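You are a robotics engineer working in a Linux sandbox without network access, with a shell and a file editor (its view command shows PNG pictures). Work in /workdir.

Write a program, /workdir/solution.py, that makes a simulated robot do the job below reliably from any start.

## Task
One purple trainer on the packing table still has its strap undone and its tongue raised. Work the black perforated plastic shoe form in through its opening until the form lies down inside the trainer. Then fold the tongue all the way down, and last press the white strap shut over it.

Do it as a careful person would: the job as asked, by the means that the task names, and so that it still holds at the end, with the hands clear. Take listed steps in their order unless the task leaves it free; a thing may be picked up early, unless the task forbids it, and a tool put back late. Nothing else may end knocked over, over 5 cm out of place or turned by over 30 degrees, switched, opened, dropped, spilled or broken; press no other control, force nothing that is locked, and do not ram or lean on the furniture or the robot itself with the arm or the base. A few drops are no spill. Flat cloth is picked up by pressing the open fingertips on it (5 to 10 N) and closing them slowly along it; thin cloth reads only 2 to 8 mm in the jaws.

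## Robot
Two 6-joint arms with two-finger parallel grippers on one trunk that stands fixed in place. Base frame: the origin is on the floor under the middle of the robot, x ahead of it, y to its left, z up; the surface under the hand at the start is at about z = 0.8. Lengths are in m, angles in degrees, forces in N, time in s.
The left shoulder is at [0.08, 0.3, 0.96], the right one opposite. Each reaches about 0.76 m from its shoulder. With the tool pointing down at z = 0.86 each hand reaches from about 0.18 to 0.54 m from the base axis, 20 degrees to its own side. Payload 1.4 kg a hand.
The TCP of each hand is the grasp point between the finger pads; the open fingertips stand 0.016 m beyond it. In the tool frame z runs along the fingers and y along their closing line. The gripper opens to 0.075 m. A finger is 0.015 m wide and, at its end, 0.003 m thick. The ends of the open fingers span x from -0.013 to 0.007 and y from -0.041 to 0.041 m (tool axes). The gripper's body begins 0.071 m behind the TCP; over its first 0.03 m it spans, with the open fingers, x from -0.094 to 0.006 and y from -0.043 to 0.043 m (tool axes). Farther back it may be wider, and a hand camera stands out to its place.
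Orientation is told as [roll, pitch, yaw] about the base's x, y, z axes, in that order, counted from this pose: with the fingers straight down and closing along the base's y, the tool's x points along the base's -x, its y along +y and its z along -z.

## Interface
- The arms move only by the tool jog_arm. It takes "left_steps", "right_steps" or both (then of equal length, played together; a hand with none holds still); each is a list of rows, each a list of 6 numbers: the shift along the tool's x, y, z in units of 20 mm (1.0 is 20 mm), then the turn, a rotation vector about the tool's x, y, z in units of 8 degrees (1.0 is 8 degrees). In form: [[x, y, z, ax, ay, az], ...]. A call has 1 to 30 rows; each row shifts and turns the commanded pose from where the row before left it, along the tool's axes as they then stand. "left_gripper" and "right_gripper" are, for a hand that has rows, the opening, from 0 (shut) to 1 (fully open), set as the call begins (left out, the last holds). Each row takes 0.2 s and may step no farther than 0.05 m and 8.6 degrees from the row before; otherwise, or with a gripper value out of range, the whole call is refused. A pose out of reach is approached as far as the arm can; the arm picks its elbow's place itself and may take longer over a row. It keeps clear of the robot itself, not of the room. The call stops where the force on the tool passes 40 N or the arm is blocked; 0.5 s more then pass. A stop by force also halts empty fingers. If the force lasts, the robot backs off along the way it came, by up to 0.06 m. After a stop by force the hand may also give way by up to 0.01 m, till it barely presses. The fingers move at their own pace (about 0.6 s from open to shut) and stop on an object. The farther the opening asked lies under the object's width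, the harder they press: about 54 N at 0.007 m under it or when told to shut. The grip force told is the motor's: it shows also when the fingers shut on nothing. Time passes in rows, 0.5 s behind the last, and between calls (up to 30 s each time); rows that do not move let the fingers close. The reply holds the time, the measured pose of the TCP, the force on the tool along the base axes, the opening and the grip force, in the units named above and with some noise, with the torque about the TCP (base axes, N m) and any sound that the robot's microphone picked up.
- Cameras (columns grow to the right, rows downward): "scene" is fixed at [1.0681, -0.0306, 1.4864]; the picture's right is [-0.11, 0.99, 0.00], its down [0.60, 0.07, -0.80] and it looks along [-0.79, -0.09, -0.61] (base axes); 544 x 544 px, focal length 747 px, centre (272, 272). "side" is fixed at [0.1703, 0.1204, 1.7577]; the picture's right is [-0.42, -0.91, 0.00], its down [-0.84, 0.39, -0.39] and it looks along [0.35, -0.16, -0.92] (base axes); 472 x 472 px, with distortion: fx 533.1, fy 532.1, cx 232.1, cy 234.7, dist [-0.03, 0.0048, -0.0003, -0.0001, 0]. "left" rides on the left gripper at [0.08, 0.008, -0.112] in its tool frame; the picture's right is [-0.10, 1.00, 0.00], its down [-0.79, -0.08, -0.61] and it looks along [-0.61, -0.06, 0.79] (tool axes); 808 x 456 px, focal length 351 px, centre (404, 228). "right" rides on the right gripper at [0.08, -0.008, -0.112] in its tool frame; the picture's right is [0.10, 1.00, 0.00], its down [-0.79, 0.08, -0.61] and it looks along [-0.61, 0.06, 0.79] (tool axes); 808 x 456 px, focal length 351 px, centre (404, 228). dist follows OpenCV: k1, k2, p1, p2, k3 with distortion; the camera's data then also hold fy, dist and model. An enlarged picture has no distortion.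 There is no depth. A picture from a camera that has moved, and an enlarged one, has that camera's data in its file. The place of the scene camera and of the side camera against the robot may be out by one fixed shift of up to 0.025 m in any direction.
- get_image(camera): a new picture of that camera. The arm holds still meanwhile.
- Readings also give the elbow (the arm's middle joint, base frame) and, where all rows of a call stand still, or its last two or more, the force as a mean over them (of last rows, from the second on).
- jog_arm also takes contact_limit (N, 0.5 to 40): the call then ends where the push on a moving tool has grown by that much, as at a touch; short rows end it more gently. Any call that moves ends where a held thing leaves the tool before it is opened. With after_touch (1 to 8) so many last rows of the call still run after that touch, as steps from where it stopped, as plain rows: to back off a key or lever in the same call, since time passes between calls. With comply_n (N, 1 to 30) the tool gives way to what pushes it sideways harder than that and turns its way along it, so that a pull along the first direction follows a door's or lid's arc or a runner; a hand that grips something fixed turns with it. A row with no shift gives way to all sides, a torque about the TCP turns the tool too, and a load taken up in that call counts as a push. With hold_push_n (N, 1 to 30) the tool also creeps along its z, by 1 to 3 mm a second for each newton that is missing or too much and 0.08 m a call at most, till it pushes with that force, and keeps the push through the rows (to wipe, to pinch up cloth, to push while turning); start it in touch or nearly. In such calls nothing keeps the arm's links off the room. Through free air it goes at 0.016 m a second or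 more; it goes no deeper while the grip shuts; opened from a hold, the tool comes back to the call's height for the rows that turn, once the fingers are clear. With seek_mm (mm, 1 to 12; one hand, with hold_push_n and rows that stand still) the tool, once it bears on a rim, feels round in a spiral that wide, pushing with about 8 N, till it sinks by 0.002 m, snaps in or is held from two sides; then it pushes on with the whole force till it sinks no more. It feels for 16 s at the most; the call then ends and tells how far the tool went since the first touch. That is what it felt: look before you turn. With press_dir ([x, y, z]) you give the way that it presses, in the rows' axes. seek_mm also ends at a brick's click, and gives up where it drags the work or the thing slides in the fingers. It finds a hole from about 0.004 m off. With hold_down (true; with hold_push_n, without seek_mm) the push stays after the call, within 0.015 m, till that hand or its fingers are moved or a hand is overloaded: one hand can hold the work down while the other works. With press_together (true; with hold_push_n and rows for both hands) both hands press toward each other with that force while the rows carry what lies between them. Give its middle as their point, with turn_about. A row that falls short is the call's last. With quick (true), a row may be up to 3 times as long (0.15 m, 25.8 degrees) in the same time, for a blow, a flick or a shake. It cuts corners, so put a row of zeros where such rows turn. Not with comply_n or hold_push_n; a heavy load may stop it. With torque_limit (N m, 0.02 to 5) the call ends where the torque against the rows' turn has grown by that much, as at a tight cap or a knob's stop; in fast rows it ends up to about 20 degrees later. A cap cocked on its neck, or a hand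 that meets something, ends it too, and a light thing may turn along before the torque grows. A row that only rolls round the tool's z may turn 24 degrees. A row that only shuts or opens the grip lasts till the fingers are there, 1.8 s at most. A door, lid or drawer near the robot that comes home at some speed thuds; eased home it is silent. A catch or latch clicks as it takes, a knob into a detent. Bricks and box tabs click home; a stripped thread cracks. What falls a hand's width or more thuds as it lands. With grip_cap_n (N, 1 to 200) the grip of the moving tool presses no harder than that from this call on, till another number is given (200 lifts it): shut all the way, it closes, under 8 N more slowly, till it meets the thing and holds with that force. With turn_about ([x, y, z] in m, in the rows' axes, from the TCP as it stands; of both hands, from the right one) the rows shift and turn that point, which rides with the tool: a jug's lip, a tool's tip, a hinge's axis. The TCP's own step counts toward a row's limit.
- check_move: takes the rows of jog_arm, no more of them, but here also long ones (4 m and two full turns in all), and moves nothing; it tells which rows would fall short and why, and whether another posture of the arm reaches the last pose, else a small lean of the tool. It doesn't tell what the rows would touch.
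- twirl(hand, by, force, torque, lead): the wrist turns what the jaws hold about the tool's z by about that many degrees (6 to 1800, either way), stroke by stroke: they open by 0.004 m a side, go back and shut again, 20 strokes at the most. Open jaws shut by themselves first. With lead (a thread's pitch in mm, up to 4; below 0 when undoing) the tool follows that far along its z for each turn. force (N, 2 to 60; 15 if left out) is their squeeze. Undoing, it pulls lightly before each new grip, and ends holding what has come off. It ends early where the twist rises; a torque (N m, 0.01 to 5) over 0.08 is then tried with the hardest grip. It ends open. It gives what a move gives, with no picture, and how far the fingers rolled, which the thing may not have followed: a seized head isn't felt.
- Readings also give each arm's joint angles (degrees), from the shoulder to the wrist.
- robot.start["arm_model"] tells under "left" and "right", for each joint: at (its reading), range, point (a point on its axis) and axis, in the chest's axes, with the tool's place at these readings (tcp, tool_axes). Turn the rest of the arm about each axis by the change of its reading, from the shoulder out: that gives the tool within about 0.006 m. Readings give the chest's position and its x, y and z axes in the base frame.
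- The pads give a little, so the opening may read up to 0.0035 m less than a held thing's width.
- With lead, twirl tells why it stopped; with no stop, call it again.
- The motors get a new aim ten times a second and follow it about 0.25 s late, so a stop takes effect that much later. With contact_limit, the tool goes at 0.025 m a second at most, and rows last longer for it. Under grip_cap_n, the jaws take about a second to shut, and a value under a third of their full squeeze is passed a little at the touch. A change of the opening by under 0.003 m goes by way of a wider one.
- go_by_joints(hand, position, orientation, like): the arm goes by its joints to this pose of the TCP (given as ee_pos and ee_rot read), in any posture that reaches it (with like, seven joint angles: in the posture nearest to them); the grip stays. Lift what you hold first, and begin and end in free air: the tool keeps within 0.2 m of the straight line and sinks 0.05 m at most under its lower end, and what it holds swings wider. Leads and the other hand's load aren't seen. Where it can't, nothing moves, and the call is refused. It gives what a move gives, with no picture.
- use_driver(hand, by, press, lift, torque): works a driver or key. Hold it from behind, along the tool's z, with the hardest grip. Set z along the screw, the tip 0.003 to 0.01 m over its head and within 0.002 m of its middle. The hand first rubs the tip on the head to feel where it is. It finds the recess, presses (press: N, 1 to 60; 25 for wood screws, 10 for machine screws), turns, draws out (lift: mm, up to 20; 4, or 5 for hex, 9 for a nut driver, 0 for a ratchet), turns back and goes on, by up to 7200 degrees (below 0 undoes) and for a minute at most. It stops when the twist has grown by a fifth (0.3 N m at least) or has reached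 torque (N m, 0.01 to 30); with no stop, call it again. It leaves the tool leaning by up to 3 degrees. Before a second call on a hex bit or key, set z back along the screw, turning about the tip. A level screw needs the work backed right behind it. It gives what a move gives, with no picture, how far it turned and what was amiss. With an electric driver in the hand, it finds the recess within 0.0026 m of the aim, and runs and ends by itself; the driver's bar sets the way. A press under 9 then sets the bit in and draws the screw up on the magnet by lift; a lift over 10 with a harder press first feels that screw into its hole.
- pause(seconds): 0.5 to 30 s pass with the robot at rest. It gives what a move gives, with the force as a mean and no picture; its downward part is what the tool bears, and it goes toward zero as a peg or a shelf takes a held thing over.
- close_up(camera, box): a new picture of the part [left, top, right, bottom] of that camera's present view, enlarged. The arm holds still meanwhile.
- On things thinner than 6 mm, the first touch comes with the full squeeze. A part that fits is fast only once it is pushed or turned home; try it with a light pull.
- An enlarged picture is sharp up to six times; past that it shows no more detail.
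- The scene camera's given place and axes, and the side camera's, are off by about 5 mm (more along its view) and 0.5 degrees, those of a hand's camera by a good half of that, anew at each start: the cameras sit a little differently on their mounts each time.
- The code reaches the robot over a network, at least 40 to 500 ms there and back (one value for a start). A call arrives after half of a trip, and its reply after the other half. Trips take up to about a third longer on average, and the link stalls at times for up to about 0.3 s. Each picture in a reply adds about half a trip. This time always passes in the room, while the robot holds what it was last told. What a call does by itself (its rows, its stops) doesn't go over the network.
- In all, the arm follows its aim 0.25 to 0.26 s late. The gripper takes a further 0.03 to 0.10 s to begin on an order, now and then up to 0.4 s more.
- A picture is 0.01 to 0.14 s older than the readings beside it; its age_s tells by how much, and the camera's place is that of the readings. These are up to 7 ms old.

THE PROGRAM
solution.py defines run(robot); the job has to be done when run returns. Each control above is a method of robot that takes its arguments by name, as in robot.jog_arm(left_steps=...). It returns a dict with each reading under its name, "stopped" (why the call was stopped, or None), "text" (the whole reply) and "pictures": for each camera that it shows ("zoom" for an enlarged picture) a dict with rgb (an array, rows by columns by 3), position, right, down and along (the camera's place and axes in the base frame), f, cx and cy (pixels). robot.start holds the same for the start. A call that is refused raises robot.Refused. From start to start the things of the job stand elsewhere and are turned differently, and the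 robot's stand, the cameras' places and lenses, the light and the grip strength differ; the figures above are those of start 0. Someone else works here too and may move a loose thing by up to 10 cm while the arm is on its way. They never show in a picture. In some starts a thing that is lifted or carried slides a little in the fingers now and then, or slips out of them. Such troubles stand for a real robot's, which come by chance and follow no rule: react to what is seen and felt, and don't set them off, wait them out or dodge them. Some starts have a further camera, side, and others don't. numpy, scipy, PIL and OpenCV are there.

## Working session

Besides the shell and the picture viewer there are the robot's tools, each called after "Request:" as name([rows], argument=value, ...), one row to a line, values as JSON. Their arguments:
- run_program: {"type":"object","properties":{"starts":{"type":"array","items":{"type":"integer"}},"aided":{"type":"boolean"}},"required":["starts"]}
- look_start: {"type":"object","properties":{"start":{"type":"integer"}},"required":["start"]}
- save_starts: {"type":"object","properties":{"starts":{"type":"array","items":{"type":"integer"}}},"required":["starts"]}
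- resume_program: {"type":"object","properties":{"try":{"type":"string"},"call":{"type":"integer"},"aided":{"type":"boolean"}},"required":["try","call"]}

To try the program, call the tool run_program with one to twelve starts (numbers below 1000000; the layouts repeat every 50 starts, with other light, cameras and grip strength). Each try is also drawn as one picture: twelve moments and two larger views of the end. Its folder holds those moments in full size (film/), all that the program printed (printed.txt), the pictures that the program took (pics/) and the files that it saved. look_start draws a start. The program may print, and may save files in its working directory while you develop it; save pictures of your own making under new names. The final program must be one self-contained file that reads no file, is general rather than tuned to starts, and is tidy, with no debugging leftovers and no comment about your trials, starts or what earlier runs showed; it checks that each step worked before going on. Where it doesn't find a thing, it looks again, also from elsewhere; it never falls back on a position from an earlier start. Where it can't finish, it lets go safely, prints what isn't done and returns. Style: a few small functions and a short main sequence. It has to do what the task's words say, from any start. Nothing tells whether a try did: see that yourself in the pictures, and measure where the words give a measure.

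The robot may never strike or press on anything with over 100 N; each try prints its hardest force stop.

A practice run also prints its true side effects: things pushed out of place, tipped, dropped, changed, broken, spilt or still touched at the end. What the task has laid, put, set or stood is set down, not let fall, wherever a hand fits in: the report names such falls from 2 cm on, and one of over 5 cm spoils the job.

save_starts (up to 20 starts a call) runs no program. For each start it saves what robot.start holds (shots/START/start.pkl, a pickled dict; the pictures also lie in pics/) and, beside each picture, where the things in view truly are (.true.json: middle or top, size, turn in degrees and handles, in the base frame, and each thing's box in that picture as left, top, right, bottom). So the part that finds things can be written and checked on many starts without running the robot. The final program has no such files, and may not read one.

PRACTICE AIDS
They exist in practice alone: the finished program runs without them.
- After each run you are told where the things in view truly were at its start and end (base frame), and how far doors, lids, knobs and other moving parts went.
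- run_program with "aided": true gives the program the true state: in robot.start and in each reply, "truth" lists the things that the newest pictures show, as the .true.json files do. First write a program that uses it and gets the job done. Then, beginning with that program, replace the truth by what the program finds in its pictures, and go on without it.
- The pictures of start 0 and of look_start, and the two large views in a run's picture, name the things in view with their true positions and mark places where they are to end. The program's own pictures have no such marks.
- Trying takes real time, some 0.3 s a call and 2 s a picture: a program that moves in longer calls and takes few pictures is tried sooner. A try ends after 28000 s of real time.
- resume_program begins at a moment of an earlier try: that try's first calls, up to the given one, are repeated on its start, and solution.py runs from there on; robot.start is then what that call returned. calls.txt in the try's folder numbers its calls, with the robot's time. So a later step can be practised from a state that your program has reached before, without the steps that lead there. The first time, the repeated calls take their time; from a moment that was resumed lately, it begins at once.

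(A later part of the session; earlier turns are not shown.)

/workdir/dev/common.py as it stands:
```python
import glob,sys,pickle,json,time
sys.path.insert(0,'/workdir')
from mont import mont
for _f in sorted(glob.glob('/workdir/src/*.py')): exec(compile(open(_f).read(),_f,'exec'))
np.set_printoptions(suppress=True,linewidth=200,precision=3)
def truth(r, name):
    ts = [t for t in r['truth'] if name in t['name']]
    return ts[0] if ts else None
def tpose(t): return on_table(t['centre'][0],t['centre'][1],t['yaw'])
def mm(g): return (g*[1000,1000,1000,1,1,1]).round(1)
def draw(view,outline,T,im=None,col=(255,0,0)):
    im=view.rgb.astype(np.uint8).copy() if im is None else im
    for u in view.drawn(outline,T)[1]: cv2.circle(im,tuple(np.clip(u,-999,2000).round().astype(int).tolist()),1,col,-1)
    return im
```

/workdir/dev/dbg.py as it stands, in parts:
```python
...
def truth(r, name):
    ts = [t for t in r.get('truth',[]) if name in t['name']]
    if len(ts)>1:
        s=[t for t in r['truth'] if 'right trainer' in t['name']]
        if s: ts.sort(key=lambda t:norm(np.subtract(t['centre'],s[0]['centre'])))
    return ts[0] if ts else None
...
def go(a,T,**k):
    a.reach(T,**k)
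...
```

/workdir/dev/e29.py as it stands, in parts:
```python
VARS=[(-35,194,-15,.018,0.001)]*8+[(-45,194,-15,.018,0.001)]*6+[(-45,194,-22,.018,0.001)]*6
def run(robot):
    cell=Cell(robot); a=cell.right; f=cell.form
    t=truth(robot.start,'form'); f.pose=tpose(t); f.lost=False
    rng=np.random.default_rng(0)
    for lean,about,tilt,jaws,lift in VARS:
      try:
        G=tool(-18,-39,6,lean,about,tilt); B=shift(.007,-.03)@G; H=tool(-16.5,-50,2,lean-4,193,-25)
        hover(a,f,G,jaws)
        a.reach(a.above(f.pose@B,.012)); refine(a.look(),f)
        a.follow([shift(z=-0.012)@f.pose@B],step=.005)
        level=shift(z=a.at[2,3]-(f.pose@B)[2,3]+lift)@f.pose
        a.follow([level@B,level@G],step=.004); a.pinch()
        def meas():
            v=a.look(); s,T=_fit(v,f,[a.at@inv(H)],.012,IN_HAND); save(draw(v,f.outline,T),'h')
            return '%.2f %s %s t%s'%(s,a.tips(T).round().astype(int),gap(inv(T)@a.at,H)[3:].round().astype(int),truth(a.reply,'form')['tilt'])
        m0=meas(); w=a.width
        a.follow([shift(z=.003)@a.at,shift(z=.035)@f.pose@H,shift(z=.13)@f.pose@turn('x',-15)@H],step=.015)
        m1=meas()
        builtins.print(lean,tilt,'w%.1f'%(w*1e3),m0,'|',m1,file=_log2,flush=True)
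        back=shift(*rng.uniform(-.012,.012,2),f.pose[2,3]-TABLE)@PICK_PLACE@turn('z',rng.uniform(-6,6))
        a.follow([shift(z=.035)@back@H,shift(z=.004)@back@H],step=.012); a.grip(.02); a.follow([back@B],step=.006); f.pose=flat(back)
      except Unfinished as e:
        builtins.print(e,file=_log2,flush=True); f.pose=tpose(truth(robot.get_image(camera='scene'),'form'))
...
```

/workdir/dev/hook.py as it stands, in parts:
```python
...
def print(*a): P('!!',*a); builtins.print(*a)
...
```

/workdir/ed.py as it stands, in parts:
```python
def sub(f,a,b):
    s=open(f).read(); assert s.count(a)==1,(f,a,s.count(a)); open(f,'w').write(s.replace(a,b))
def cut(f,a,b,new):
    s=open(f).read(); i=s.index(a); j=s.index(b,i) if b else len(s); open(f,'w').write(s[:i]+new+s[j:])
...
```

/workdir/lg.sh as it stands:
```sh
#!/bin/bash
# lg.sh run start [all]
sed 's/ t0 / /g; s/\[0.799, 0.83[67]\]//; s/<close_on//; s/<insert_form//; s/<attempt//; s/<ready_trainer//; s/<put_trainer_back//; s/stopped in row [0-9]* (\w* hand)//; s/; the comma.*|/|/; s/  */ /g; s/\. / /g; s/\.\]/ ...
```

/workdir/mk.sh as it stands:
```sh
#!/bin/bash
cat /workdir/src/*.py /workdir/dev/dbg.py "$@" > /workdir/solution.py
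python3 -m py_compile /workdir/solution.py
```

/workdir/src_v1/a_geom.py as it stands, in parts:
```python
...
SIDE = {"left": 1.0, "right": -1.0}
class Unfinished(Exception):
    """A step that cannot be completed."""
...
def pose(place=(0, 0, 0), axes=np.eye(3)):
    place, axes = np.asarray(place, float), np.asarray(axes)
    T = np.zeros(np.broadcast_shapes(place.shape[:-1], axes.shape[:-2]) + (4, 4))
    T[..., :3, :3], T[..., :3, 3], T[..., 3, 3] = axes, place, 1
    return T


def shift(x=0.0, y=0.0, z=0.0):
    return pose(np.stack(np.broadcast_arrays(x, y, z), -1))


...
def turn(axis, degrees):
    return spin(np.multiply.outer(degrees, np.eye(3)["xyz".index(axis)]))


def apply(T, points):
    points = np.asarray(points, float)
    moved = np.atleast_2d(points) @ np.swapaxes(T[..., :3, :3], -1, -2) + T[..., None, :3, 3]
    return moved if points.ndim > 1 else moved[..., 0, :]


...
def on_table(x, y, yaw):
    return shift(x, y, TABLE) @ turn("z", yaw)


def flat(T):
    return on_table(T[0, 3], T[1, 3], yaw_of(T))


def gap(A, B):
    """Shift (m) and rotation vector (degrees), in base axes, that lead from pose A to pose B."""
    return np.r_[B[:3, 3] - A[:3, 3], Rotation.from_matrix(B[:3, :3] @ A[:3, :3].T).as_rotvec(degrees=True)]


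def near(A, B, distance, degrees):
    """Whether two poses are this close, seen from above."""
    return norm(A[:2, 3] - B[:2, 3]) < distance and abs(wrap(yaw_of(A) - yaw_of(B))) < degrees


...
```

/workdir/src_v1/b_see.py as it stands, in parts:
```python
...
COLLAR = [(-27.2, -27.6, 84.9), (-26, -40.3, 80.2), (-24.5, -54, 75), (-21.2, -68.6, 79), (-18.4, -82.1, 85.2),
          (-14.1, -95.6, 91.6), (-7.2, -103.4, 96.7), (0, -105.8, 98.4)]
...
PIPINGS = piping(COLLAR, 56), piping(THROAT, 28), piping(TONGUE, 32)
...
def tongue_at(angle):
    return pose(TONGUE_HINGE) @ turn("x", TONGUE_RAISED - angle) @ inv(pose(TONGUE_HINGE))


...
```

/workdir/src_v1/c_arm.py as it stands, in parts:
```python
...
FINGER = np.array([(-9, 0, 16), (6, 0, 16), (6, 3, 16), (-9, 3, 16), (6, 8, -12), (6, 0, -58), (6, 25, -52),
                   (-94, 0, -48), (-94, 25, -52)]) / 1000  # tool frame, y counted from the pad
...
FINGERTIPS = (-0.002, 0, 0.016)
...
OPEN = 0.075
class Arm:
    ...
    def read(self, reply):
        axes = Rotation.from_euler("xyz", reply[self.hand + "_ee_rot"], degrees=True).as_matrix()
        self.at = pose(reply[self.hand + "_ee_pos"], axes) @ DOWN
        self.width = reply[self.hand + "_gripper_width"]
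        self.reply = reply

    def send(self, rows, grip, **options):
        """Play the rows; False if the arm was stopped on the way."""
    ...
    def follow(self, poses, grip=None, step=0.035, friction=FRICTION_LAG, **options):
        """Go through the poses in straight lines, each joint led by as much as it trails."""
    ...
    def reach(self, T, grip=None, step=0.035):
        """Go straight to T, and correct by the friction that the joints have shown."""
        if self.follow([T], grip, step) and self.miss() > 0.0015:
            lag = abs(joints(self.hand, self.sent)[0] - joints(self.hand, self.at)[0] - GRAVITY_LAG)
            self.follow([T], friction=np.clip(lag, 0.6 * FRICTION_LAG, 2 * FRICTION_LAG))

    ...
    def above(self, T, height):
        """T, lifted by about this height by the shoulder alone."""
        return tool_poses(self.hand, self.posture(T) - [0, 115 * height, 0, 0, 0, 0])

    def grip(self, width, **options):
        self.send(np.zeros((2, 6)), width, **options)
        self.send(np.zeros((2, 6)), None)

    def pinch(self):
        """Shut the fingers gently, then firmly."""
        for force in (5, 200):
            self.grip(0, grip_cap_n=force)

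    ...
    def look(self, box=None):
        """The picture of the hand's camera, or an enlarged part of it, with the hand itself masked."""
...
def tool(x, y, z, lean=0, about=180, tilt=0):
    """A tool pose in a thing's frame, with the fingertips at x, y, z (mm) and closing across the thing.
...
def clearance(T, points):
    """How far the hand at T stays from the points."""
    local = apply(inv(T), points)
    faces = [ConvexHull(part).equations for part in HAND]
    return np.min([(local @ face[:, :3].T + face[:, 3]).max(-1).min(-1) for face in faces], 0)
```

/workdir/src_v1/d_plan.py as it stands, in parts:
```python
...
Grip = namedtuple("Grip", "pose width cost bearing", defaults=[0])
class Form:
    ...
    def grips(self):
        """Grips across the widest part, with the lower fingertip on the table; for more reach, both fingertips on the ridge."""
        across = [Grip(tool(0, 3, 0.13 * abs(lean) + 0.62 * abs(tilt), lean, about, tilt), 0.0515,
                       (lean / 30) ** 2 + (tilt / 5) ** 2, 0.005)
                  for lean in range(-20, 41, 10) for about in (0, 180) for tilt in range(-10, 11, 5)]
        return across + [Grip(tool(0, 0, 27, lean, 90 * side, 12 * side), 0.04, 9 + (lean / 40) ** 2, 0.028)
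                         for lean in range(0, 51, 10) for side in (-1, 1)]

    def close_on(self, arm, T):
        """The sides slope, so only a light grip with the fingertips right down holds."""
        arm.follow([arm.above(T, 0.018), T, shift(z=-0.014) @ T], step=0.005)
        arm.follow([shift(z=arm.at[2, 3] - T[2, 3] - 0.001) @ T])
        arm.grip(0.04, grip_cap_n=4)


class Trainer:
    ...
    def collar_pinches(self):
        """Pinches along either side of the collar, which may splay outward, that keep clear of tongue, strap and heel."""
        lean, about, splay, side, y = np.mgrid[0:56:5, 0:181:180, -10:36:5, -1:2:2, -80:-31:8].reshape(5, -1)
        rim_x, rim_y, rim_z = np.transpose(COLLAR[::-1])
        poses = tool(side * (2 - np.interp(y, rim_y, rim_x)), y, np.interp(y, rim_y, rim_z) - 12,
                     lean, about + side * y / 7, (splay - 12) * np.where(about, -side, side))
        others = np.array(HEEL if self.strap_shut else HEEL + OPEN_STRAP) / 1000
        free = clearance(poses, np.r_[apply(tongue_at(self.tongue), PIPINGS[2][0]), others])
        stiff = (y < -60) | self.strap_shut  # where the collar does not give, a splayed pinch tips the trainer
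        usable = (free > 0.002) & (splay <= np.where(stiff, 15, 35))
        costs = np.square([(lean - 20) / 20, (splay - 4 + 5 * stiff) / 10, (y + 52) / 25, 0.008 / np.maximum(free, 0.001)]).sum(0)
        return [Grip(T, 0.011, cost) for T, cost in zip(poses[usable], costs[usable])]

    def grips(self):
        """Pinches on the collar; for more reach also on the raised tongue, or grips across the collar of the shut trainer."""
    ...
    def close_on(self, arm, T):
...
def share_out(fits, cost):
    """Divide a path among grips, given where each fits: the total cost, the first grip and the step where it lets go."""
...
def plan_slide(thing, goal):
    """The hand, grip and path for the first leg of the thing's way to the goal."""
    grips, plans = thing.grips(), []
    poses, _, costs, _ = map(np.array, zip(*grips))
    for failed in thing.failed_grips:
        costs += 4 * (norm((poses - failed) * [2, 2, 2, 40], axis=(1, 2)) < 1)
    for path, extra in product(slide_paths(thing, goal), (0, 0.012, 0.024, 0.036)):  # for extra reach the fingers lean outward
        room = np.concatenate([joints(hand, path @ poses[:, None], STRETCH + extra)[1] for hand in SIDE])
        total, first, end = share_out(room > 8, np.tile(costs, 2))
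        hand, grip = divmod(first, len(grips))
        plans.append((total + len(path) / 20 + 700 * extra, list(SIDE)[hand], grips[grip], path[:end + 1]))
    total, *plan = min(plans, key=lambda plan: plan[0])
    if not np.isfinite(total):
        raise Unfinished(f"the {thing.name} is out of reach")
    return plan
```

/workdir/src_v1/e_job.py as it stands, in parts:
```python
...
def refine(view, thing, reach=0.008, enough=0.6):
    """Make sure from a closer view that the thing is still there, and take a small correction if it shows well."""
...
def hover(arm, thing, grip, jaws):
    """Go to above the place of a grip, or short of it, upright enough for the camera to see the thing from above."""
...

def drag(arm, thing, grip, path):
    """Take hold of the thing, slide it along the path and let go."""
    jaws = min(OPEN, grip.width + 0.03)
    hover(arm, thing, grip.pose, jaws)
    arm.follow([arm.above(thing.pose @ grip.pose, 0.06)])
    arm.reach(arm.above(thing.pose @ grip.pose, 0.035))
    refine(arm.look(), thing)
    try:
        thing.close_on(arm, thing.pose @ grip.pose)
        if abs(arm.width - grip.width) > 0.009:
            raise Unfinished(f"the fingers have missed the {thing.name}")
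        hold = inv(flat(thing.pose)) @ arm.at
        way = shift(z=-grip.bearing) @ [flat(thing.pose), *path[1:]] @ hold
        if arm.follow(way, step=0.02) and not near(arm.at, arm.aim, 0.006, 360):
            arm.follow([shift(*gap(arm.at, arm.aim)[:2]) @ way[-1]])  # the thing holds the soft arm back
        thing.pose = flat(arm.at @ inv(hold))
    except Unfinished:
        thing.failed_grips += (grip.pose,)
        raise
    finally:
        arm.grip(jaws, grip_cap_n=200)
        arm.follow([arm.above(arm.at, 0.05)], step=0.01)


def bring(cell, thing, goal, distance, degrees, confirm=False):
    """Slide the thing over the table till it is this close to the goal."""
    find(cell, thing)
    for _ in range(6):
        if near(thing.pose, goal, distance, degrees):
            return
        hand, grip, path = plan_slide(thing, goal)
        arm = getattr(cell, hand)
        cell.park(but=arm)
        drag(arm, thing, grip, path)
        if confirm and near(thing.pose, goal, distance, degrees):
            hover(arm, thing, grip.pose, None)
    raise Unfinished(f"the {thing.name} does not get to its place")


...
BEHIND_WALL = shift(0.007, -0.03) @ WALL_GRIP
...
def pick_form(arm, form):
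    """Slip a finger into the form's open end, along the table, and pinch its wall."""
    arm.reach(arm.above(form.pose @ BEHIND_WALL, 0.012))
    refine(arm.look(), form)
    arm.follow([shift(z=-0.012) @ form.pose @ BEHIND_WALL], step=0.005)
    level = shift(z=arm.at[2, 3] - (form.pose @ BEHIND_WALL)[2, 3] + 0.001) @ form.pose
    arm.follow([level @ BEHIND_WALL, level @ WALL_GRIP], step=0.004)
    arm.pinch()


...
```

View /tmp/m.png

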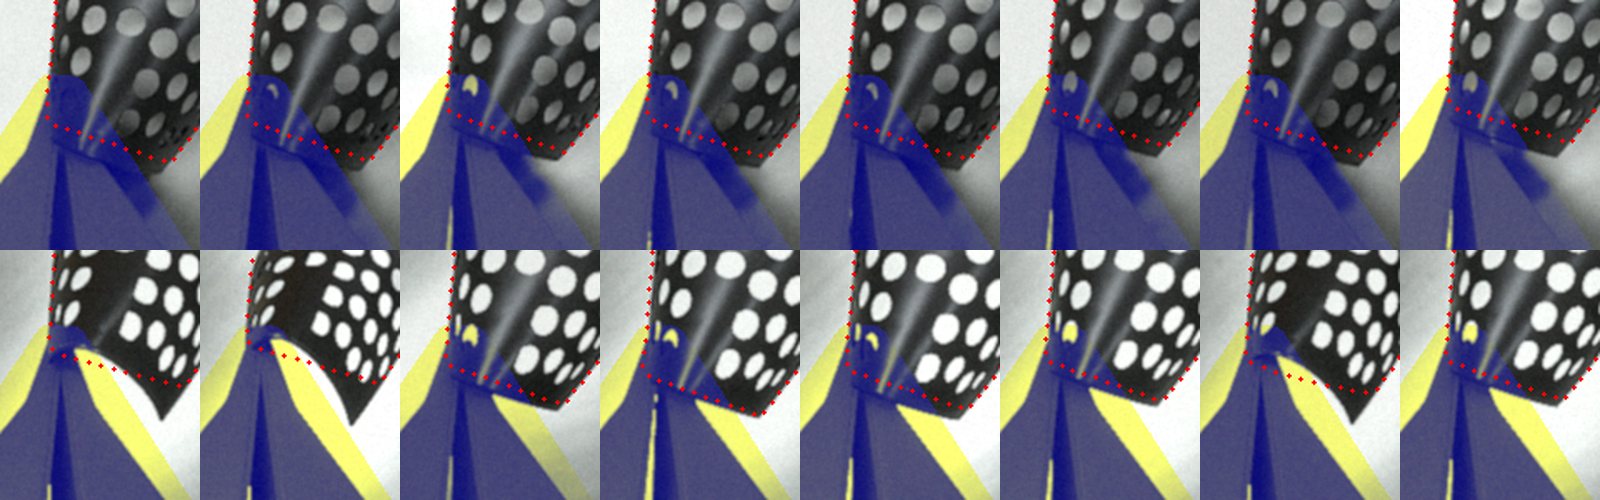

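```bash
cd /workdir && python3 - <<'E'
s=open('dev/e29.py').read()
s=s.replace("VARS=[(-35,194,-15,.018,0.001)]*8+[(-45,194,-15,.018,0.001)]*6+[(-45,194,-22,.018,0.001)]*6","VARS=[(-35,194,-15,.018,0.001)]*10")
s=s.replace("""        a.follow([shift(z=.003)@a.at,shift(z=.035)@f.pose@H,shift(z=.13)@f.pose@turn('x',-15)@H],step=.015)
""","""        tr=['F%.0f'%a.reply['right_gripper_force']]
        for T in [shift(z=.004)@a.at,shift(z=.012)@a.at,shift(z=.022)@f.pose@H,shift(z=.035)@f.pose@H,shift(z=.055)@f.pose@turn('x',-4)@H,shift(z=.09)@f.pose@turn('x',-9)@H,shift(z=.13)@f.pose@turn('x',-15)@H]:
            a.follow([T],step=.015); t=truth(a.reply,'form'); tr.append('%d/%d'%(1000*(t['foot_top_z'][0]-.8),t['tilt']))
        m0+=' '+' '.join(tr)
""")
open('dev/e30.py','w').write(s)
E
./mk.sh dev/hook.py dev/e30.py
```

```text
(no output)
```

Request:
resume_program(try="066_start28", call=47, aided=true)

```text
start 28: the program ran to its end; ended at 446 s after 244 calls; force stops 0; side effects: shoe p was pushed out of place; picture: runs/071_start28/film.png
truly, at the start (base frame, m): small shoe form middle [0.493, 0.041, 0.818], turned -97.0 degrees; small purple right trainer middle [0.568, -0.181, 0.852], turned 146.0 degrees; shoe tongue middle [0.549, -0.207, 0.903], turned to 75.0 degrees (shut 0.0, open 75.0); hook-and-loop strap middle [0.616, -0.217, 0.882], turned to 88.0 degrees (shut 0.0, open 88.0); outer side of the collar middle [0.563, -0.137, 0.871], turned to -0.0 degrees (shut 0.0, open 28.0); inner side of the collar middle [0.61, -0.168, 0.871], turned to -0.0 degrees (shut 0.0, open 28.0); strap end middle [0.632, -0.228, 0.936], turned to 70.4 degrees (shut 0.0, open 70.0); check card middle [0.73, 0.19, 0.8], turned -88.0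 degrees; outer side of the collar middle [0.765, -0.379, 0.871], turned to -0.0 degrees (shut 0.0, open 28.0); crepe rubber block middle [0.71, 0.06, 0.81], turned -78.0 degrees; small purple left trainer middle [0.801, -0.405, 0.852], turned -86.0 degrees; top drawer middle [0.662, 0.58, 0.661], slid to 0.0 (shut 0.0, open 0.415)
truly, at the end (base frame, m): small shoe form middle [0.523, -0.081, 0.818], turned -143.0 degrees; small purple right trainer middle [0.512, -0.329, 0.852], turned -175.0 degrees; shoe tongue middle [0.514, -0.361, 0.903], turned to 75.0 degrees (shut 0.0, open 75.0); hook-and-loop strap middle [0.572, -0.326, 0.882], turned to 88.0 degrees (shut 0.0, open 88.0); crepe rubber block middle [0.71, 0.06, 0.81], turned -78.0 degrees; outer side of the collar middle [0.481, -0.298, 0.871], turned to -0.0 degrees (shut 0.0, open 28.0); inner side of the collar middle [0.537, -0.293, 0.871], turned to -0.0 degrees (shut 0.0, open 28.0); check card middle [0.73, 0.19, 0.8], turned -88.0 degrees; strap end middle [0.592, -0.325, 0.936], turned to 70.4 degrees (shut 0.0, open 70.0); nail brush middle [0.83, 0.07, 0.816], turned -10.0 degrees; shoe box middle [0.86, -0.16, 0.855], turned -180.0 degrees
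truly, parts that move: shoe tongue turns from 0 (shut) to 75 (open) degrees: 75 at the start, 75 to 75 on the way, 75 at the end; hook-and-loop strap turns from 0 (shut) to 88 (open) degrees: 88 at the start, 88 to 88 on the way, 88 at the end; outer side of the collar turns from 0 (shut) to 28 (open) degrees: -0 at the start, -0 to -0 on the way, -0 at the end; inner side of the collar turns from 0 (shut) to 28 (open) degrees: -0 at the start, -0 to -0 on the way, -0 at the end; strap end turns from 0 (shut) to 70 (open) degrees: 70.4 at the start, 70.4 to 70.4 on the way, 70.4 at the end; outer side of the collar turns from 0 (shut) to 28 (open) degrees: -0 at the start, -0 to -0 on the way, -0 at the end; top drawer slides from 0 (shut) to 415 (open) mm: 0 at the start, 0 to 0 on the way, 0 at the end; outer side of the collar turns from 0 (shut) to 28 (open) degrees: -0 at the start, -0 to -0 on the way, -0 at the end
```

```bash
cd /workdir && cat runs/071_start28/res.txt | sed 's/  */ /g'
```

```text
-35 -15 w0.1 0.94 [-15 -51 2] [-6 4 -1] t2 F58 2/2 10/2 6/9 19/10 40/9 71/11 105/15 | 1.00 [-13 -50 7] [-1 6 -3] t15
-35 -15 w0.1 0.90 [-15 -53 1] [-8 4 -1] t1 F58 2/2 10/1 7/9 16/9 16/16 46/21 81/27 | 0.41 [-15 -51 5] [3 3 2] t27
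-35 -15 w0.4 0.92 [-13 -53 4] [-6 6 -2] t1 F24 2/1 11/1 5/9 15/9 37/9 69/11 105/16 | 0.94 [-12 -52 6] [-4 7 -3] t16
-35 -15 w0.6 0.88 [-13 -55 4] [-6 5 -2] t2 F16 2/2 13/1 5/9 19/10 35/10 65/12 97/17 | 0.69 [-12 -51 3] [-8 4 -2] t17
-35 -15 w0.3 0.94 [-15 -51 2] [-7 5 -1] t2 F33 6/2 9/2 6/9 15/9 37/9 69/11 104/16 | 0.94 [-14 -51 4] [-6 5 -2] t16
-35 -15 w0.0 0.92 [-13 -55 4] [-8 5 -1] t1 F58 5/1 13/1 5/9 16/9 36/9 66/11 101/15 | 0.75 [-11 -53 6] [-5 6 -3] t15
-35 -15 w1.1 0.94 [-14 -51 3] [-7 5 -1] t2 F5 4/2 11/2 7/9 19/9 38/9 68/12 98/19 | 0.96 [-13 -49 5] [-7 6 -1] t19
-35 -15 w1.1 0.94 [-14 -52 3] [-7 5 -2] t1 F4 6/2 12/1 7/9 17/9 -2/28 29/29 65/36 | 0.25 [-14 -56 4] [ 3 1 -2] t36
-35 -15 w0.8 0.94 [-12 -54 6] [-6 6 -2] t1 F10 1/2 12/1 4/9 14/9 36/9 67/11 102/15 | 0.75 [-11 -53 6] [-5 6 -3] t15
-35 -15 w0.8 0.94 [-13 -53 5] [-7 6 -2] t1 F12 1/2 13/1 6/9 16/9 37/9 63/12 99/18 | 0.67 [-12 -50 3] [-8 4 -2] t18
```

```bash
cd /workdir && python3 - <<'E'
s=open('dev/e29.py').read()
s=s.replace("VARS=[(-35,194,-15,.018,0.001)]*8+[(-45,194,-15,.018,0.001)]*6+[(-45,194,-22,.018,0.001)]*6","VARS=[(-35,194,-15,.018,0.001)]*12")
s=s.replace("a.pinch()","""tr=[]
        for force in (5,45):
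            a.send(np.zeros((2,6)),0,grip_cap_n=force); tr.append('%d'%a.reply['right_gripper_force'])
            a.send(np.zeros((2,6)),None); tr.append('%d'%a.reply['right_gripper_force'])""")
s=s.replace("m1=meas()","m1=meas(); m0=' '.join(tr)+' lifted %d'%a.reply['right_gripper_force']+(a.reply['stopped'] or '')[:60]")
open('dev/e30.py','w').write(s)
E
./mk.sh dev/hook.py dev/e30.py
```

```text
(no output)
```

Request:
resume_program(try="066_start28", call=47, aided=true)

```text
start 28: the program ran to its end; ended at 209 s after 72 calls; force stops 0; side effects: shoe p was pushed out of place; picture: runs/072_start28/film.png
truly, at the start (base frame, m): small shoe form middle [0.493, 0.041, 0.818], turned -97.0 degrees; small purple right trainer middle [0.568, -0.181, 0.852], turned 146.0 degrees; shoe tongue middle [0.549, -0.207, 0.903], turned to 75.0 degrees (shut 0.0, open 75.0); hook-and-loop strap middle [0.616, -0.217, 0.882], turned to 88.0 degrees (shut 0.0, open 88.0); outer side of the collar middle [0.563, -0.137, 0.871], turned to -0.0 degrees (shut 0.0, open 28.0); inner side of the collar middle [0.61, -0.168, 0.871], turned to -0.0 degrees (shut 0.0, open 28.0); strap end middle [0.632, -0.228, 0.936], turned to 70.4 degrees (shut 0.0, open 70.0); check card middle [0.73, 0.19, 0.8], turned -88.0 degrees; outer side of the collar middle [0.765, -0.379, 0.871], turned to -0.0 degrees (shut 0.0, open 28.0); crepe rubber block middle [0.71, 0.06, 0.81], turned -78.0 degrees; small purple left trainer middle [0.801, -0.405, 0.852], turned -86.0 degrees; top drawer middle [0.662, 0.58, 0.661], slid to 0.0 (shut 0.0, open 0.415)
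truly, at the end (base frame, m): small shoe form middle [0.508, -0.102, 0.818], turned -120.0 degrees; small purple right trainer middle [0.512, -0.329, 0.852], turned -175.0 degrees; shoe tongue middle [0.514, -0.361, 0.903], turned to 75.0 degrees (shut 0.0, open 75.0); hook-and-loop strap middle [0.572, -0.326, 0.882], turned to 88.0 degrees (shut 0.0, open 88.0); crepe rubber block middle [0.71, 0.06, 0.81], turned -78.0 degrees; outer side of the collar middle [0.481, -0.298, 0.871], turned to -0.0 degrees (shut 0.0, open 28.0); inner side of the collar middle [0.537, -0.293, 0.871], turned to -0.0 degrees (shut 0.0, open 28.0); check card middle [0.73, 0.19, 0.8], turned -88.0 degrees; strap end middle [0.592, -0.325, 0.936], turned to 70.4 degrees (shut 0.0, open 70.0); nail brush middle [0.83, 0.07, 0.816], turned -10.0 degrees; shoe box middle [0.86, -0.16, 0.855], turned -180.0 degrees
truly, parts that move: shoe tongue turns from 0 (shut) to 75 (open) degrees: 75 at the start, 75 to 75 on the way, 75 at the end; hook-and-loop strap turns from 0 (shut) to 88 (open) degrees: 88 at the start, 88 to 88 on the way, 88 at the end; outer side of the collar turns from 0 (shut) to 28 (open) degrees: -0 at the start, -0 to -0 on the way, -0 at the end; inner side of the collar turns from 0 (shut) to 28 (open) degrees: -0 at the start, -0 to -0 on the way, -0 at the end; strap end turns from 0 (shut) to 70 (open) degrees: 70.4 at the start, 70.4 to 70.4 on the way, 70.4 at the end; outer side of the collar turns from 0 (shut) to 28 (open) degrees: -0 at the start, -0 to -0 on the way, -0 at the end; top drawer slides from 0 (shut) to 415 (open) mm: 0 at the start, 0 to 0 on the way, 0 at the end; outer side of the collar turns from 0 (shut) to 28 (open) degrees: -0 at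 the start, -0 to -0 on the way, -0 at the end
```

```bash
cd /workdir && cat runs/072_start28/res.txt | sed 's/  */ /g'
```

```text
-35 -15 w0.1 58 58 57 58 lifted 57 | 0.94 [-13 -52 5] [-5 6 -2] t16
-35 -15 w0.1 3 4 57 58 lifted 57 | 0.98 [-13 -50 6] [-3 6 -3] t16
-35 -15 w0.1 3 4 58 58 lifted 57 | 0.88 [-13 -50 6] [-4 6 -3] t16
the shoe form is not where it was
a place is out of the arm's reach
a place is out of the arm's reach
a place is out of the arm's reach
a place is out of the arm's reach
a place is out of the arm's reach
a place is out of the arm's reach
a place is out of the arm's reach
a place is out of the arm's reach
```

```bash
cd /workdir && sed -i 's/for force in (5,45)/for force in (5,30)/; s/^        hover(a,f,G,jaws)/        bring(cell,f,PICK_PLACE,.025,9); cell.park(but=a); hover(a,f,G,jaws)/' dev/e30.py && ./mk.sh dev/hook.py dev/e30.py; grep -n get_image runs/066_start29/calls.txt | sed -n '14,19p' | tr '\n' ';'
```

```text
87:87 182.0 s get_image;102:102 216.7 s get_image;105:105 224.9 s get_image;108:108 227.2 s get_image;117:117 242.1 s get_image;119:119 243.1 s get_image;
```

Request:
resume_program(try="066_start29", call=104, aided=true)

```text
start 29: the program crashed; ended at 268 s after 30 calls; force stops 1, the hardest at 40 N; side effects: shoe p was pushed out of place; picture: runs/073_start29/film.png
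truly, at the start (base frame, m): small shoe form middle [0.494, 0.022, 0.818], turned 58.0 degrees; small purple right trainer middle [0.668, -0.175, 0.852], turned -165.0 degrees; shoe tongue middle [0.676, -0.207, 0.903], turned to 75.0 degrees (shut 0.0, open 75.0); hook-and-loop strap middle [0.726, -0.162, 0.882], turned to 88.0 degrees (shut 0.0, open 88.0); outer side of the collar middle [0.631, -0.151, 0.871], turned to -0.0 degrees (shut 0.0, open 28.0); inner side of the collar middle [0.685, -0.135, 0.871], turned to -0.0 degrees (shut 0.0, open 28.0); check card middle [0.73, 0.19, 0.8], turned -88.0 degrees; outer side of the collar middle [0.765, -0.379, 0.871], turned to -0.0 degrees (shut 0.0, open 28.0); strap end middle [0.746, -0.157, 0.936], turned to 70.4 degrees (shut 0.0, open 70.0); inner side of the collar middle [0.77, -0.435, 0.871], turned to -0.0 degrees (shut 0.0, open 28.0); crepe rubber block middle [0.71, 0.06, 0.81], turned -78.0 degrees; strap end middle [0.802, -0.373, 0.869], turned to -0.0 degrees (shut 0.0, open 70.0); shoe tongue middle [0.797, -0.405, 0.879], turned to -0.0 degrees (shut 0.0, open 75.0); small purple left trainer middle [0.801, -0.405, 0.852], turned -86.0 degrees; hook-and-loop strap middle [0.805, -0.422, 0.883], turned to -0.0 degrees (shut 0.0, open 88.0); top drawer middle [0.662, 0.58, 0.661], slid to 0.0 (shut 0.0, open 0.415)
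truly, at the end (base frame, m): small shoe form middle [0.509, -0.121, 0.818], turned -124.0 degrees; small purple right trainer middle [0.51, -0.326, 0.852], turned -170.0 degrees; shoe tongue middle [0.515, -0.358, 0.903], turned to 75.0 degrees (shut 0.0, open 75.0); hook-and-loop strap middle [0.569, -0.318, 0.882], turned to 88.0 degrees (shut 0.0, open 88.0); outer side of the collar middle [0.475, -0.298, 0.871], turned to -0.0 degrees (shut 0.0, open 28.0); inner side of the collar middle [0.531, -0.287, 0.871], turned to -0.0 degrees (shut 0.0, open 28.0); strap end middle [0.589, -0.314, 0.936], turned to 70.4 degrees (shut 0.0, open 70.0)
truly, parts that move: shoe tongue turns from 0 (shut) to 75 (open) degrees: 75 at the start, 75 to 75 on the way, 75 at the end; hook-and-loop strap turns from 0 (shut) to 88 (open) degrees: 88 at the start, 88 to 88 on the way, 88 at the end; outer side of the collar turns from 0 (shut) to 28 (open) degrees: -0 at the start, -0 to -0 on the way, -0 at the end; inner side of the collar turns from 0 (shut) to 28 (open) degrees: -0 at the start, -0 to -0 on the way, -0 at the end; outer side of the collar turns from 0 (shut) to 28 (open) degrees: -0 at the start, -0 to -0 on the way, -0 at the end; strap end turns from 0 (shut) to 70 (open) degrees: 70.4 at the start, 70.4 to 70.4 on the way, 70.4 at the end; inner side of the collar turns from 0 (shut) to 28 (open) degrees: -0 at the start, -0 to -0 on the way, -0 at the end; strap end turns from 0 (shut) to 70 (open) degrees: -0 at the start, -0 to -0 on the way, -0 at the end
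Traceback (most recent call last):
ValueError: not enough values to unpack (expected 2, got 0)

During handling of the above exception, another exception occurred:

Traceback (most recent call last):
  File "solution.py", line 1057, in run
    bring(cell,f,PICK_PLACE,.025,9); cell.park(but=a); hover(a,f,G,jaws)
    ~~~~~^^^^^^^^^^^^^^^^^^^^^^^^^^
  File "solution.py", line 730, in bring
    find(cell, thing)
    ~~~~^^^^^^^^^^^^^
  File "solution.py", line 651, in find
    share, T = search(view, thing, possible)
               ~~~~~~^^^^^^^^^^^^^^^^^^^^^^^
  File "solution.py", line 347, in search
    guesses = [*filter(possible, (spot @ turn("z", yaw) @ shift(y=-thing.middle[1]) @ rest
              ^^^^^^^^^^^^^^^^^^^^^^^^^^^^^^^^^^^^^^^^^^^^^^^^^^^^^^^^^^^^^^^^^^^^^^^^^^^^
  File "solution.py", line 545, in leaves_free
    return (abs(apply(inv(self.pose), T[:3, 3])[:2]) > (0.05, 0.125)).any()
                      ~~~^^^^^^^^^^^
numpy.linalg.LinAlgError: 0-dimensional array given. Array must be at least two-dimensional
```

```bash
cd /workdir && cat runs/073_start29/res.txt | sed 's/  */ /g'
```

```text
-35 -15 w0.2 29 30 29 30 lifted 52 | 0.36 [-14 -66 -1] [ 0 1 -1] t34
the shoe form is not where it was
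```

```bash
cd /workdir && ./lg.sh 073 29 | sed 's/shoe \[.5[0-9]* -.3[0-9]*\] -\?1[0-9]* //' | cut -c1-200; tail -12 runs/073_start29/calls.txt | tr '\n' ';'; ./lg.sh 060 114 | grep -B3 -A2 'passed' | cut -c1-200
```

```text
229s r travel<hover [1.6 1.4 -1.5] w18 F1 | form [-41 -231 18] y31 
 see form .94 [4.7 -1.6 0.2 -0.3 -0.1 -0.6]
231s r reach<run [1.9 0.5 0.7] w18 F3 | form [-39 -231 18] y33 
 see form .92 [4.9 0.1 1.4 -0.3 -0.1 -0.7]
236s r run<<module> [0 0 0] w18 F1 : the force on the tool passed its limit | form [-40 -228 18] y30 
238s r run<<module><_run_code [-0.2 0.2 -0.1] w0 F-0 | form [-46 -233 19] y31 t1 [.799 .839]
240s r run<<module><_run_code [-0.2 0.3 -0.1] w0 F0 | form [-46 -234 19] y31 t1 [.799 .839]
244s r run<<module> [-0.6 -0.1 -0.7] w0 F-3 | form [-48 -236 116] y32 t34 [.869 .963]
247s r run<<module> [0.9 0.8 12.7] w0 F4 | form [-51 -232 21] y24 t7 [.799 .843]
250s r grip<run<<module> [1 0.2 13.8] w20 F0 | form [-46 -227 18] y23 
 see form 1.00 [5.2 -2.1 1.1 -0.8 -0.6 -1 ]
257s r reach<run [-0.1 -0.8 -0.8] w18 F2 | form [-35 -202 18] y46 
 see form .08 [1.7 31 1 -0.7 -0.8 -24.2]
123 247.2 s jog_arm;124 248.9 s jog_arm;125 249.9 s jog_arm;126 251.4 s jog_arm;127 255.4 s jog_arm;128 255.5 s get_image;129 256.9 s jog_arm;130 256.9 s get_image;131 257.2 s get_image;132 263.9 s jog_arm;133 267.9 s jog_arm;134 268.0 s get_image; see form 1.00 [-4.9 -1.1 -9 -0.3 1.2 0 ]
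 see form 1.00 [-3.6 2.1 -8.3 -0.3 1.2 0.4]
98s l grip<drag [-1.6 -0.8 0.1] w52 F2 | shoe [.514 -.33] -177 form [-40 -584 18] y173 
101s l drag<bring [0 0 0] w50 F0 : the force on the tool passed its limit | shoe [.514 -.33] -177 form [-18 -414 19] y172 t2 [0.8 .838]
104s l grip<drag<bring [-0.1 -0.4 -0.2] w75 F0 | shoe [.514 -.33] -177 form [-17 -414 18] y171 
plan left w .0515 cost 1.1 to [.51 .05] -39.0
```

```bash
cd /workdir && cat > dev/t20.py <<'E'
import glob
exec(''.join(open(f).read() for f in sorted(glob.glob('/workdir/src/*.py'))))
np.set_printoptions(suppress=True,precision=3)
t=Trainer(); t.tongue=0; t.strap_shut=True
for p in (on_table(.505,-.333,-178),on_table(.507,-.336,180)):
    t.pose=p
    h,g,path=plan_slide(t,on_table(.661,-.179,-166))
    print(h,g.width,g.cost,1000*apply(g.pose,FINGERTIPS),'z',g.pose[:3,2],'x',g.pose[:3,0],'y',g.pose[:3,1])
    for s in (-1,1): print((1000*apply(g.pose,(FINGER+[0,.0205,0])*[1,s,1])).round()[[0,1,4,5,7]].tolist())
E
python3 dev/t20.py; ls runs/067_start29/*.png | tail -20 | head -5; ls runs/067_start29/film
```

```text
right 0.011 3.334351123378757 [-22.495 -72.     68.561] z [-0.41   0.355 -0.84 ] x [ 0.006 -0.92  -0.392] y [-0.912 -0.166  0.375]
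[[-4.0, -62.0, 64.0], [-4.0, -76.0, 58.0], [15.0, -85.0, 78.0], [27.0, -102.0, 120.0], [22.0, -7.0, 151.0]]
[[-41.0, -69.0, 79.0], [-41.0, -83.0, 73.0], [-37.0, -94.0, 100.0], [-11.0, -109.0, 135.0], [-16.0, -13.0, 166.0]]
right 0.011 3.334351123378757 [-22.495 -72.     68.561] z [-0.41   0.355 -0.84 ] x [ 0.006 -0.92  -0.392] y [-0.912 -0.166  0.375]
[[-4.0, -62.0, 64.0], [-4.0, -76.0, 58.0], [15.0, -85.0, 78.0], [27.0, -102.0, 120.0], [22.0, -7.0, 151.0]]
[[-41.0, -69.0, 79.0], [-41.0, -83.0, 73.0], [-37.0, -94.0, 100.0], [-11.0, -109.0, 135.0], [-16.0, -13.0, 166.0]]
runs/067_start29/d37_iner.png
runs/067_start29/d38_iner.png
runs/067_start29/d39_iner.png
runs/067_start29/d40_iner.png
runs/067_start29/d41_iner.png
00_0s.png
01_27s.png
02_59s.png
03_87s.png
04_115s.png
05_150s.png
06_190s.png
07_240s.png
08_303s.png
09_378s.png
10_465s.png
11_562s.png
```

```bash
cd /workdir && cat dev/t8.py | head -50; time python3 dev/t8.py 2>&1 | tail -8 | cut -c1-300
```

```text
exec(open('dev/common.py').read())
def seq(t,a,b):
    t.pose=a; s=''
    for k in range(5):
        if near(t.pose,b,.03,8): break
        try: h,G,path=plan_slide(t,b)
        except Unfinished: return s+'X'
        cost=G.cost
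        s+=h[0]+('%d'%min(9,cost) if cost>=3 else ''); t.pose=path[-1]
    return s
f=Form()
for x,y in ((.42,.05),(.56,0),(.61,0),(.61,.26),(.66,.1),(.62,-.15)):
    print('%.2f %5.2f'%(x,y),''.join(' %-6s'%seq(f,on_table(x,y,yaw),PICK_PLACE) for yaw in range(-180,180,30)))
t=Trainer(); t0=time.time()
for shut in (0,1):
  t.strap_shut=shut; t.tongue=0 if shut else 75; g=Trainer.grips(t); t.grips=lambda:g; print(len(g))
  for x,y in ((.45,-.1),(.52,-.03),(.57,-.15),(.6,-.05),(.62,-.2),(.645,-.12),(.66,-.05)):
    print('%.2f %5.2f'%(x,y),''.join(' %-6s'%seq(t,*[on_table(x,y,yaw),WORK_PLACE][::1-2*shut]) for yaw in range(-180,180,30)))
print(time.time()-t0)
0.45 -0.10  r      r      r      r      r      r      r      r      r      r      r      r     
0.52 -0.03  r      r      r      r      r      r      rr     rr     r      r      r      r     
0.57 -0.15  r      r      r      r      r      r      rr     r      r      r      r      r     
0.60 -0.05  r6     rl5    r      r      r      r      rr     rr9    rr3    r      r      r     
0.62 -0.20  r5     r      r      r      r      rr     rr     rr5    r      r      r      r     
0.65 -0.12  r6     r3     r      r      r      rr     rr3    rr9    rr6    r      r      r3    
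0.66 -0.05  r9     rl8    r3     r      r      rr3    rr3    rr9X   rr6    rr3    r      r6    
41.92972707748413
real	0m48.607s
user	0m47.637s
sys	0m1.143s
```

```bash
cd /workdir && cat > e_.py <<'E'
from ed import *
sub(C,"for force in (5, 200):","for force in (5, 40):")
sub(D,'''        """Pinches along either side of the collar, which may splay outward, that keep clear of tongue, strap and heel."""''',
'''        """Pinches along either side of the collar, which may splay outward, that keep clear of the rest of the trainer."""''')
sub(D,'''        free = clearance(poses, np.r_[apply(tongue_at(self.tongue), PIPINGS[2][0]), others])
''','''        far_rim = np.stack(np.broadcast_arrays(np.outer(side, rim_x + 4), rim_y, rim_z), -1) / 1000
        free = np.min([clearance(poses, part) for part in (apply(tongue_at(self.tongue), PIPINGS[2][0]), others, far_rim)], 0)
''')
sub(D,'''        across = [Grip(tool(0, 3, 0.13 * abs(lean) + 0.62 * abs(tilt), lean, about, tilt), 0.0515,
                       (lean / 30) ** 2 + (tilt / 5) ** 2, 0.005)''','''        bearing = 0.01 if self.failed_grips else 0.005
        across = [Grip(tool(0, 3, 0.13 * abs(lean) + 0.62 * abs(tilt), lean, about, tilt), 0.0515,
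                       (lean / 30) ** 2 + (tilt / 5) ** 2, bearing)''')
sub(D,'''    for failed in thing.failed_grips:
        costs += 4 * (norm((poses - failed) * [2, 2, 2, 40], axis=(1, 2)) < 1)
''','''    failures = [sum(norm((poses - T) * [2, 2, 2, 40], axis=(1, 2)) < 1 for by, T in thing.failed_grips if by == hand)
                for hand in SIDE]
    costs = np.concatenate([costs + 6 * count ** 2 for count in failures])
''')
sub(D,"share_out(room > 8, np.tile(costs, 2))","share_out(room > 8, costs)")
cut(J,"def drag(arm, thing, grip, path):","def bring(",'''def pull(arm, thing, grip, path):
    """Shut the fingers on the thing and slide it along the path; False if that ended early."""
    thing.close_on(arm, thing.pose @ grip.pose)
    if abs(arm.width - grip.width) > 0.009:
        raise Unfinished(f"the fingers have missed the {thing.name}")
    hold = inv(flat(thing.pose)) @ arm.at
    way = shift(z=-grip.bearing) @ [flat(thing.pose), *path[1:]] @ hold
    arrived = arm.follow(way, step=0.02)
    if not near(arm.at, arm.aim, 0.006, 360):
        arm.follow([shift(*gap(arm.at, arm.aim)[:2]) @ way[-1]])  # the thing holds the soft arm back
    thing.pose = flat(arm.at @ inv(hold))
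    return arrived


def drag(arm, thing, grip, path):
    """Go to the thing, slide it along the path and let go."""
    jaws, arrived = min(OPEN, grip.width + 0.03), False
    hover(arm, thing, grip.pose, jaws)
    arm.follow([arm.above(thing.pose @ grip.pose, 0.06)])
    arm.reach(arm.above(thing.pose @ grip.pose, 0.035))
    refine(arm.look(), thing)
    try:
        arrived = pull(arm, thing, grip, path)
    finally:
        if not arrived:
            thing.failed_grips += ((arm.hand, grip.pose),)
        arm.grip(jaws, grip_cap_n=200)
        arm.follow([arm.above(arm.at, 0.05)], step=0.01)


''')
sub(J,'''    arm.reach(arm.above(form.pose @ BEHIND_WALL, 0.012))
''','''    arm.follow([arm.above(form.pose @ BEHIND_WALL, 0.05)])
    arm.reach(arm.above(form.pose @ BEHIND_WALL, 0.012))
''')
E
python3 e_.py; cat ed.py; sed -n '/^def pick_form/,/^def fetch_form/p' src/e_job.py | head -20; python3 dev/t8.py 2>&1 | tail -17 | cut -c1-300
```

```text
def sub(f,a,b):
    s=open(f).read(); assert s.count(a)==1,(f,a,s.count(a)); open(f,'w').write(s.replace(a,b))
def cut(f,a,b,new):
    s=open(f).read(); i=s.index(a); j=s.index(b,i) if b else len(s); open(f,'w').write(s[:i]+new+s[j:])
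A,B,C,D,J=['/workdir/src/'+n for n in ('a_geom.py','b_see.py','c_arm.py','d_plan.py','e_job.py')]
def pick_form(arm, form):
    """Slip a finger into the form's open end, along the table, and pinch its wall."""
    arm.follow([arm.above(form.pose @ BEHIND_WALL, 0.05)])
    arm.reach(arm.above(form.pose @ BEHIND_WALL, 0.012))
    refine(arm.look(), form)
    arm.follow([shift(z=-0.012) @ form.pose @ BEHIND_WALL], step=0.005)
    level = shift(z=arm.at[2, 3] - (form.pose @ BEHIND_WALL)[2, 3] + 0.001) @ form.pose
    arm.follow([level @ BEHIND_WALL, level @ WALL_GRIP], step=0.004)
    arm.pinch()


def lead_form(cell, points, grip, step):
    poses = [pose(np.divide(nose, 1000)) @ turn("x", -pitch) @ shift(y=-0.0535) for *nose, pitch in points]
    return cell.right.follow(cell.trainer.pose @ poses @ grip, step=step)


def sight_opening(cell):
    """Correct the trainer's pose, looking past the form in the fingers."""
    view = cell.right.look()
    view.hide(cell.right.at @ inv(HELD), SHELL, 12)
1121
0.45 -0.10  r      r      r      r      r      r      r      r      r      r      r      r     
0.52 -0.03  r      r      r      r      r      r      rr     rr     rr     r      r      r     
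0.57 -0.15  r      r      r      r      r      r      rr     rr     r      r      r      r     
0.60 -0.05  r3     lr     r      r      r      r      rr     r9r    r8r    r7r    r3     r3    
0.62 -0.20  r      r      r      r      r      rr     r3r    r3r    rr     r      r      r     
0.65 -0.12  r5     l5r    r      r      r      rr     r7r    r9r    r8r    r7r    r5r    r4    
0.66 -0.05  r8     l4r    l3r    rr     rr     rr     r9r    r9rr   r9r    r7r    r8r    r8    
185
0.45 -0.10  r      r3     rr4    rr4    rr4    rr4    rl     r      r      r      r      r     
0.52 -0.03  r      r4     rr4    rr4    rr4    rr4    rr4    rl     r      r      r      r     
0.57 -0.15  r      r4     rr4    rr4    rr4    rr4    rr4    r      r      r      r      r     
0.60 -0.05  r6     r4l6   rr6    rr4    rr4    rr4    rr8    rr9    rr3    r      r      r     
0.62 -0.20  r5     rr8    rr4    rr4    rr4    rr4    rr4    rr5    r      r      r      r     
0.65 -0.12  r6     rl8    rr6    rr4    rr4    rr6    rr9X   rr9    rr6    r      r      r3    
0.66 -0.05  r9     rl8    rr4l8  rr6    rr6    rr8    rr9X   rr9X   rr6    rr3    r      r6    
37.39648103713989
```

```bash
cd /workdir && cat > dev/t20.py <<'E'
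import glob,collections
exec(''.join(open(f).read() for f in sorted(glob.glob('/workdir/src_v1/*.py'))))
np.set_printoptions(suppress=True,precision=2)
t=Trainer(); t.tongue=0; t.strap_shut=True; gs=t.grips(); t.grips=lambda:gs
def show(g):
    tip=1000*apply(g.pose,FINGERTIPS); s=np.sign(tip[0])
    rim=np.array(COLLAR)*[s,1,1]/1000
    return 'w%.3f cost%.1f tip%s z%s x%.0f far %.1f'%(g.width,g.cost,tip.round(),g.pose[:3,2],g.pose[1,0],1000*clearance(g.pose,rim))
for n,h in (('115',(.587,-.138,-62)),('160',(.543,-.149,-11)),('201',(.51,-.066,-111)),('202',(.563,-.23,-50)),('206',(.593,-.196,-48)),('209',(.482,-.105,-137)),('21',(.556,-.106,-158)),('22',(.636,-.245,-171)),('24',(.539,-.067,-68)),('29',(.661,-.179,-166))):
    t.pose=on_table(.505,-.333,-179); print(n,show(plan_slide(t,on_table(*h))[1]))
E
python3 dev/t20.py; grep -h 'came down' runs/05*/log.txt runs/06[0-3]*/log.txt | sort | uniq -c
```

```text
115 w0.011 cost2.4 tip[-24. -64.  66.] z[-0.18  0.48 -0.86] x-1 far 1.7
160 w0.063 cost1.0 tip[  0. -48.  62.] z[-0.   -0.42 -0.91] x1 far -8.7
201 w0.011 cost2.4 tip[-24. -64.  66.] z[-0.18  0.48 -0.86] x-1 far 1.7
202 w0.011 cost2.4 tip[-24. -64.  66.] z[-0.18  0.48 -0.86] x-1 far 1.7
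206 w0.011 cost2.4 tip[-24. -64.  66.] z[-0.18  0.48 -0.86] x-1 far 1.7
209 w0.011 cost2.4 tip[-24. -64.  66.] z[-0.18  0.48 -0.86] x-1 far 1.7
21 w0.011 cost2.5 tip[-22. -72.  69.] z[-0.19 -0.46 -0.87] x1 far 2.2
22 w0.011 cost3.3 tip[-22. -72.  69.] z[-0.41  0.36 -0.84] x-1 far -5.0
24 w0.011 cost2.4 tip[-24. -64.  66.] z[-0.18  0.48 -0.86] x-1 far 1.7
29 w0.011 cost3.3 tip[-22. -72.  69.] z[-0.41  0.36 -0.84] x-1 far -5.0
      1 !! insert_form: a finger came down on the trainer
     10 !! put_trainer_back: a finger came down on the trainer
```

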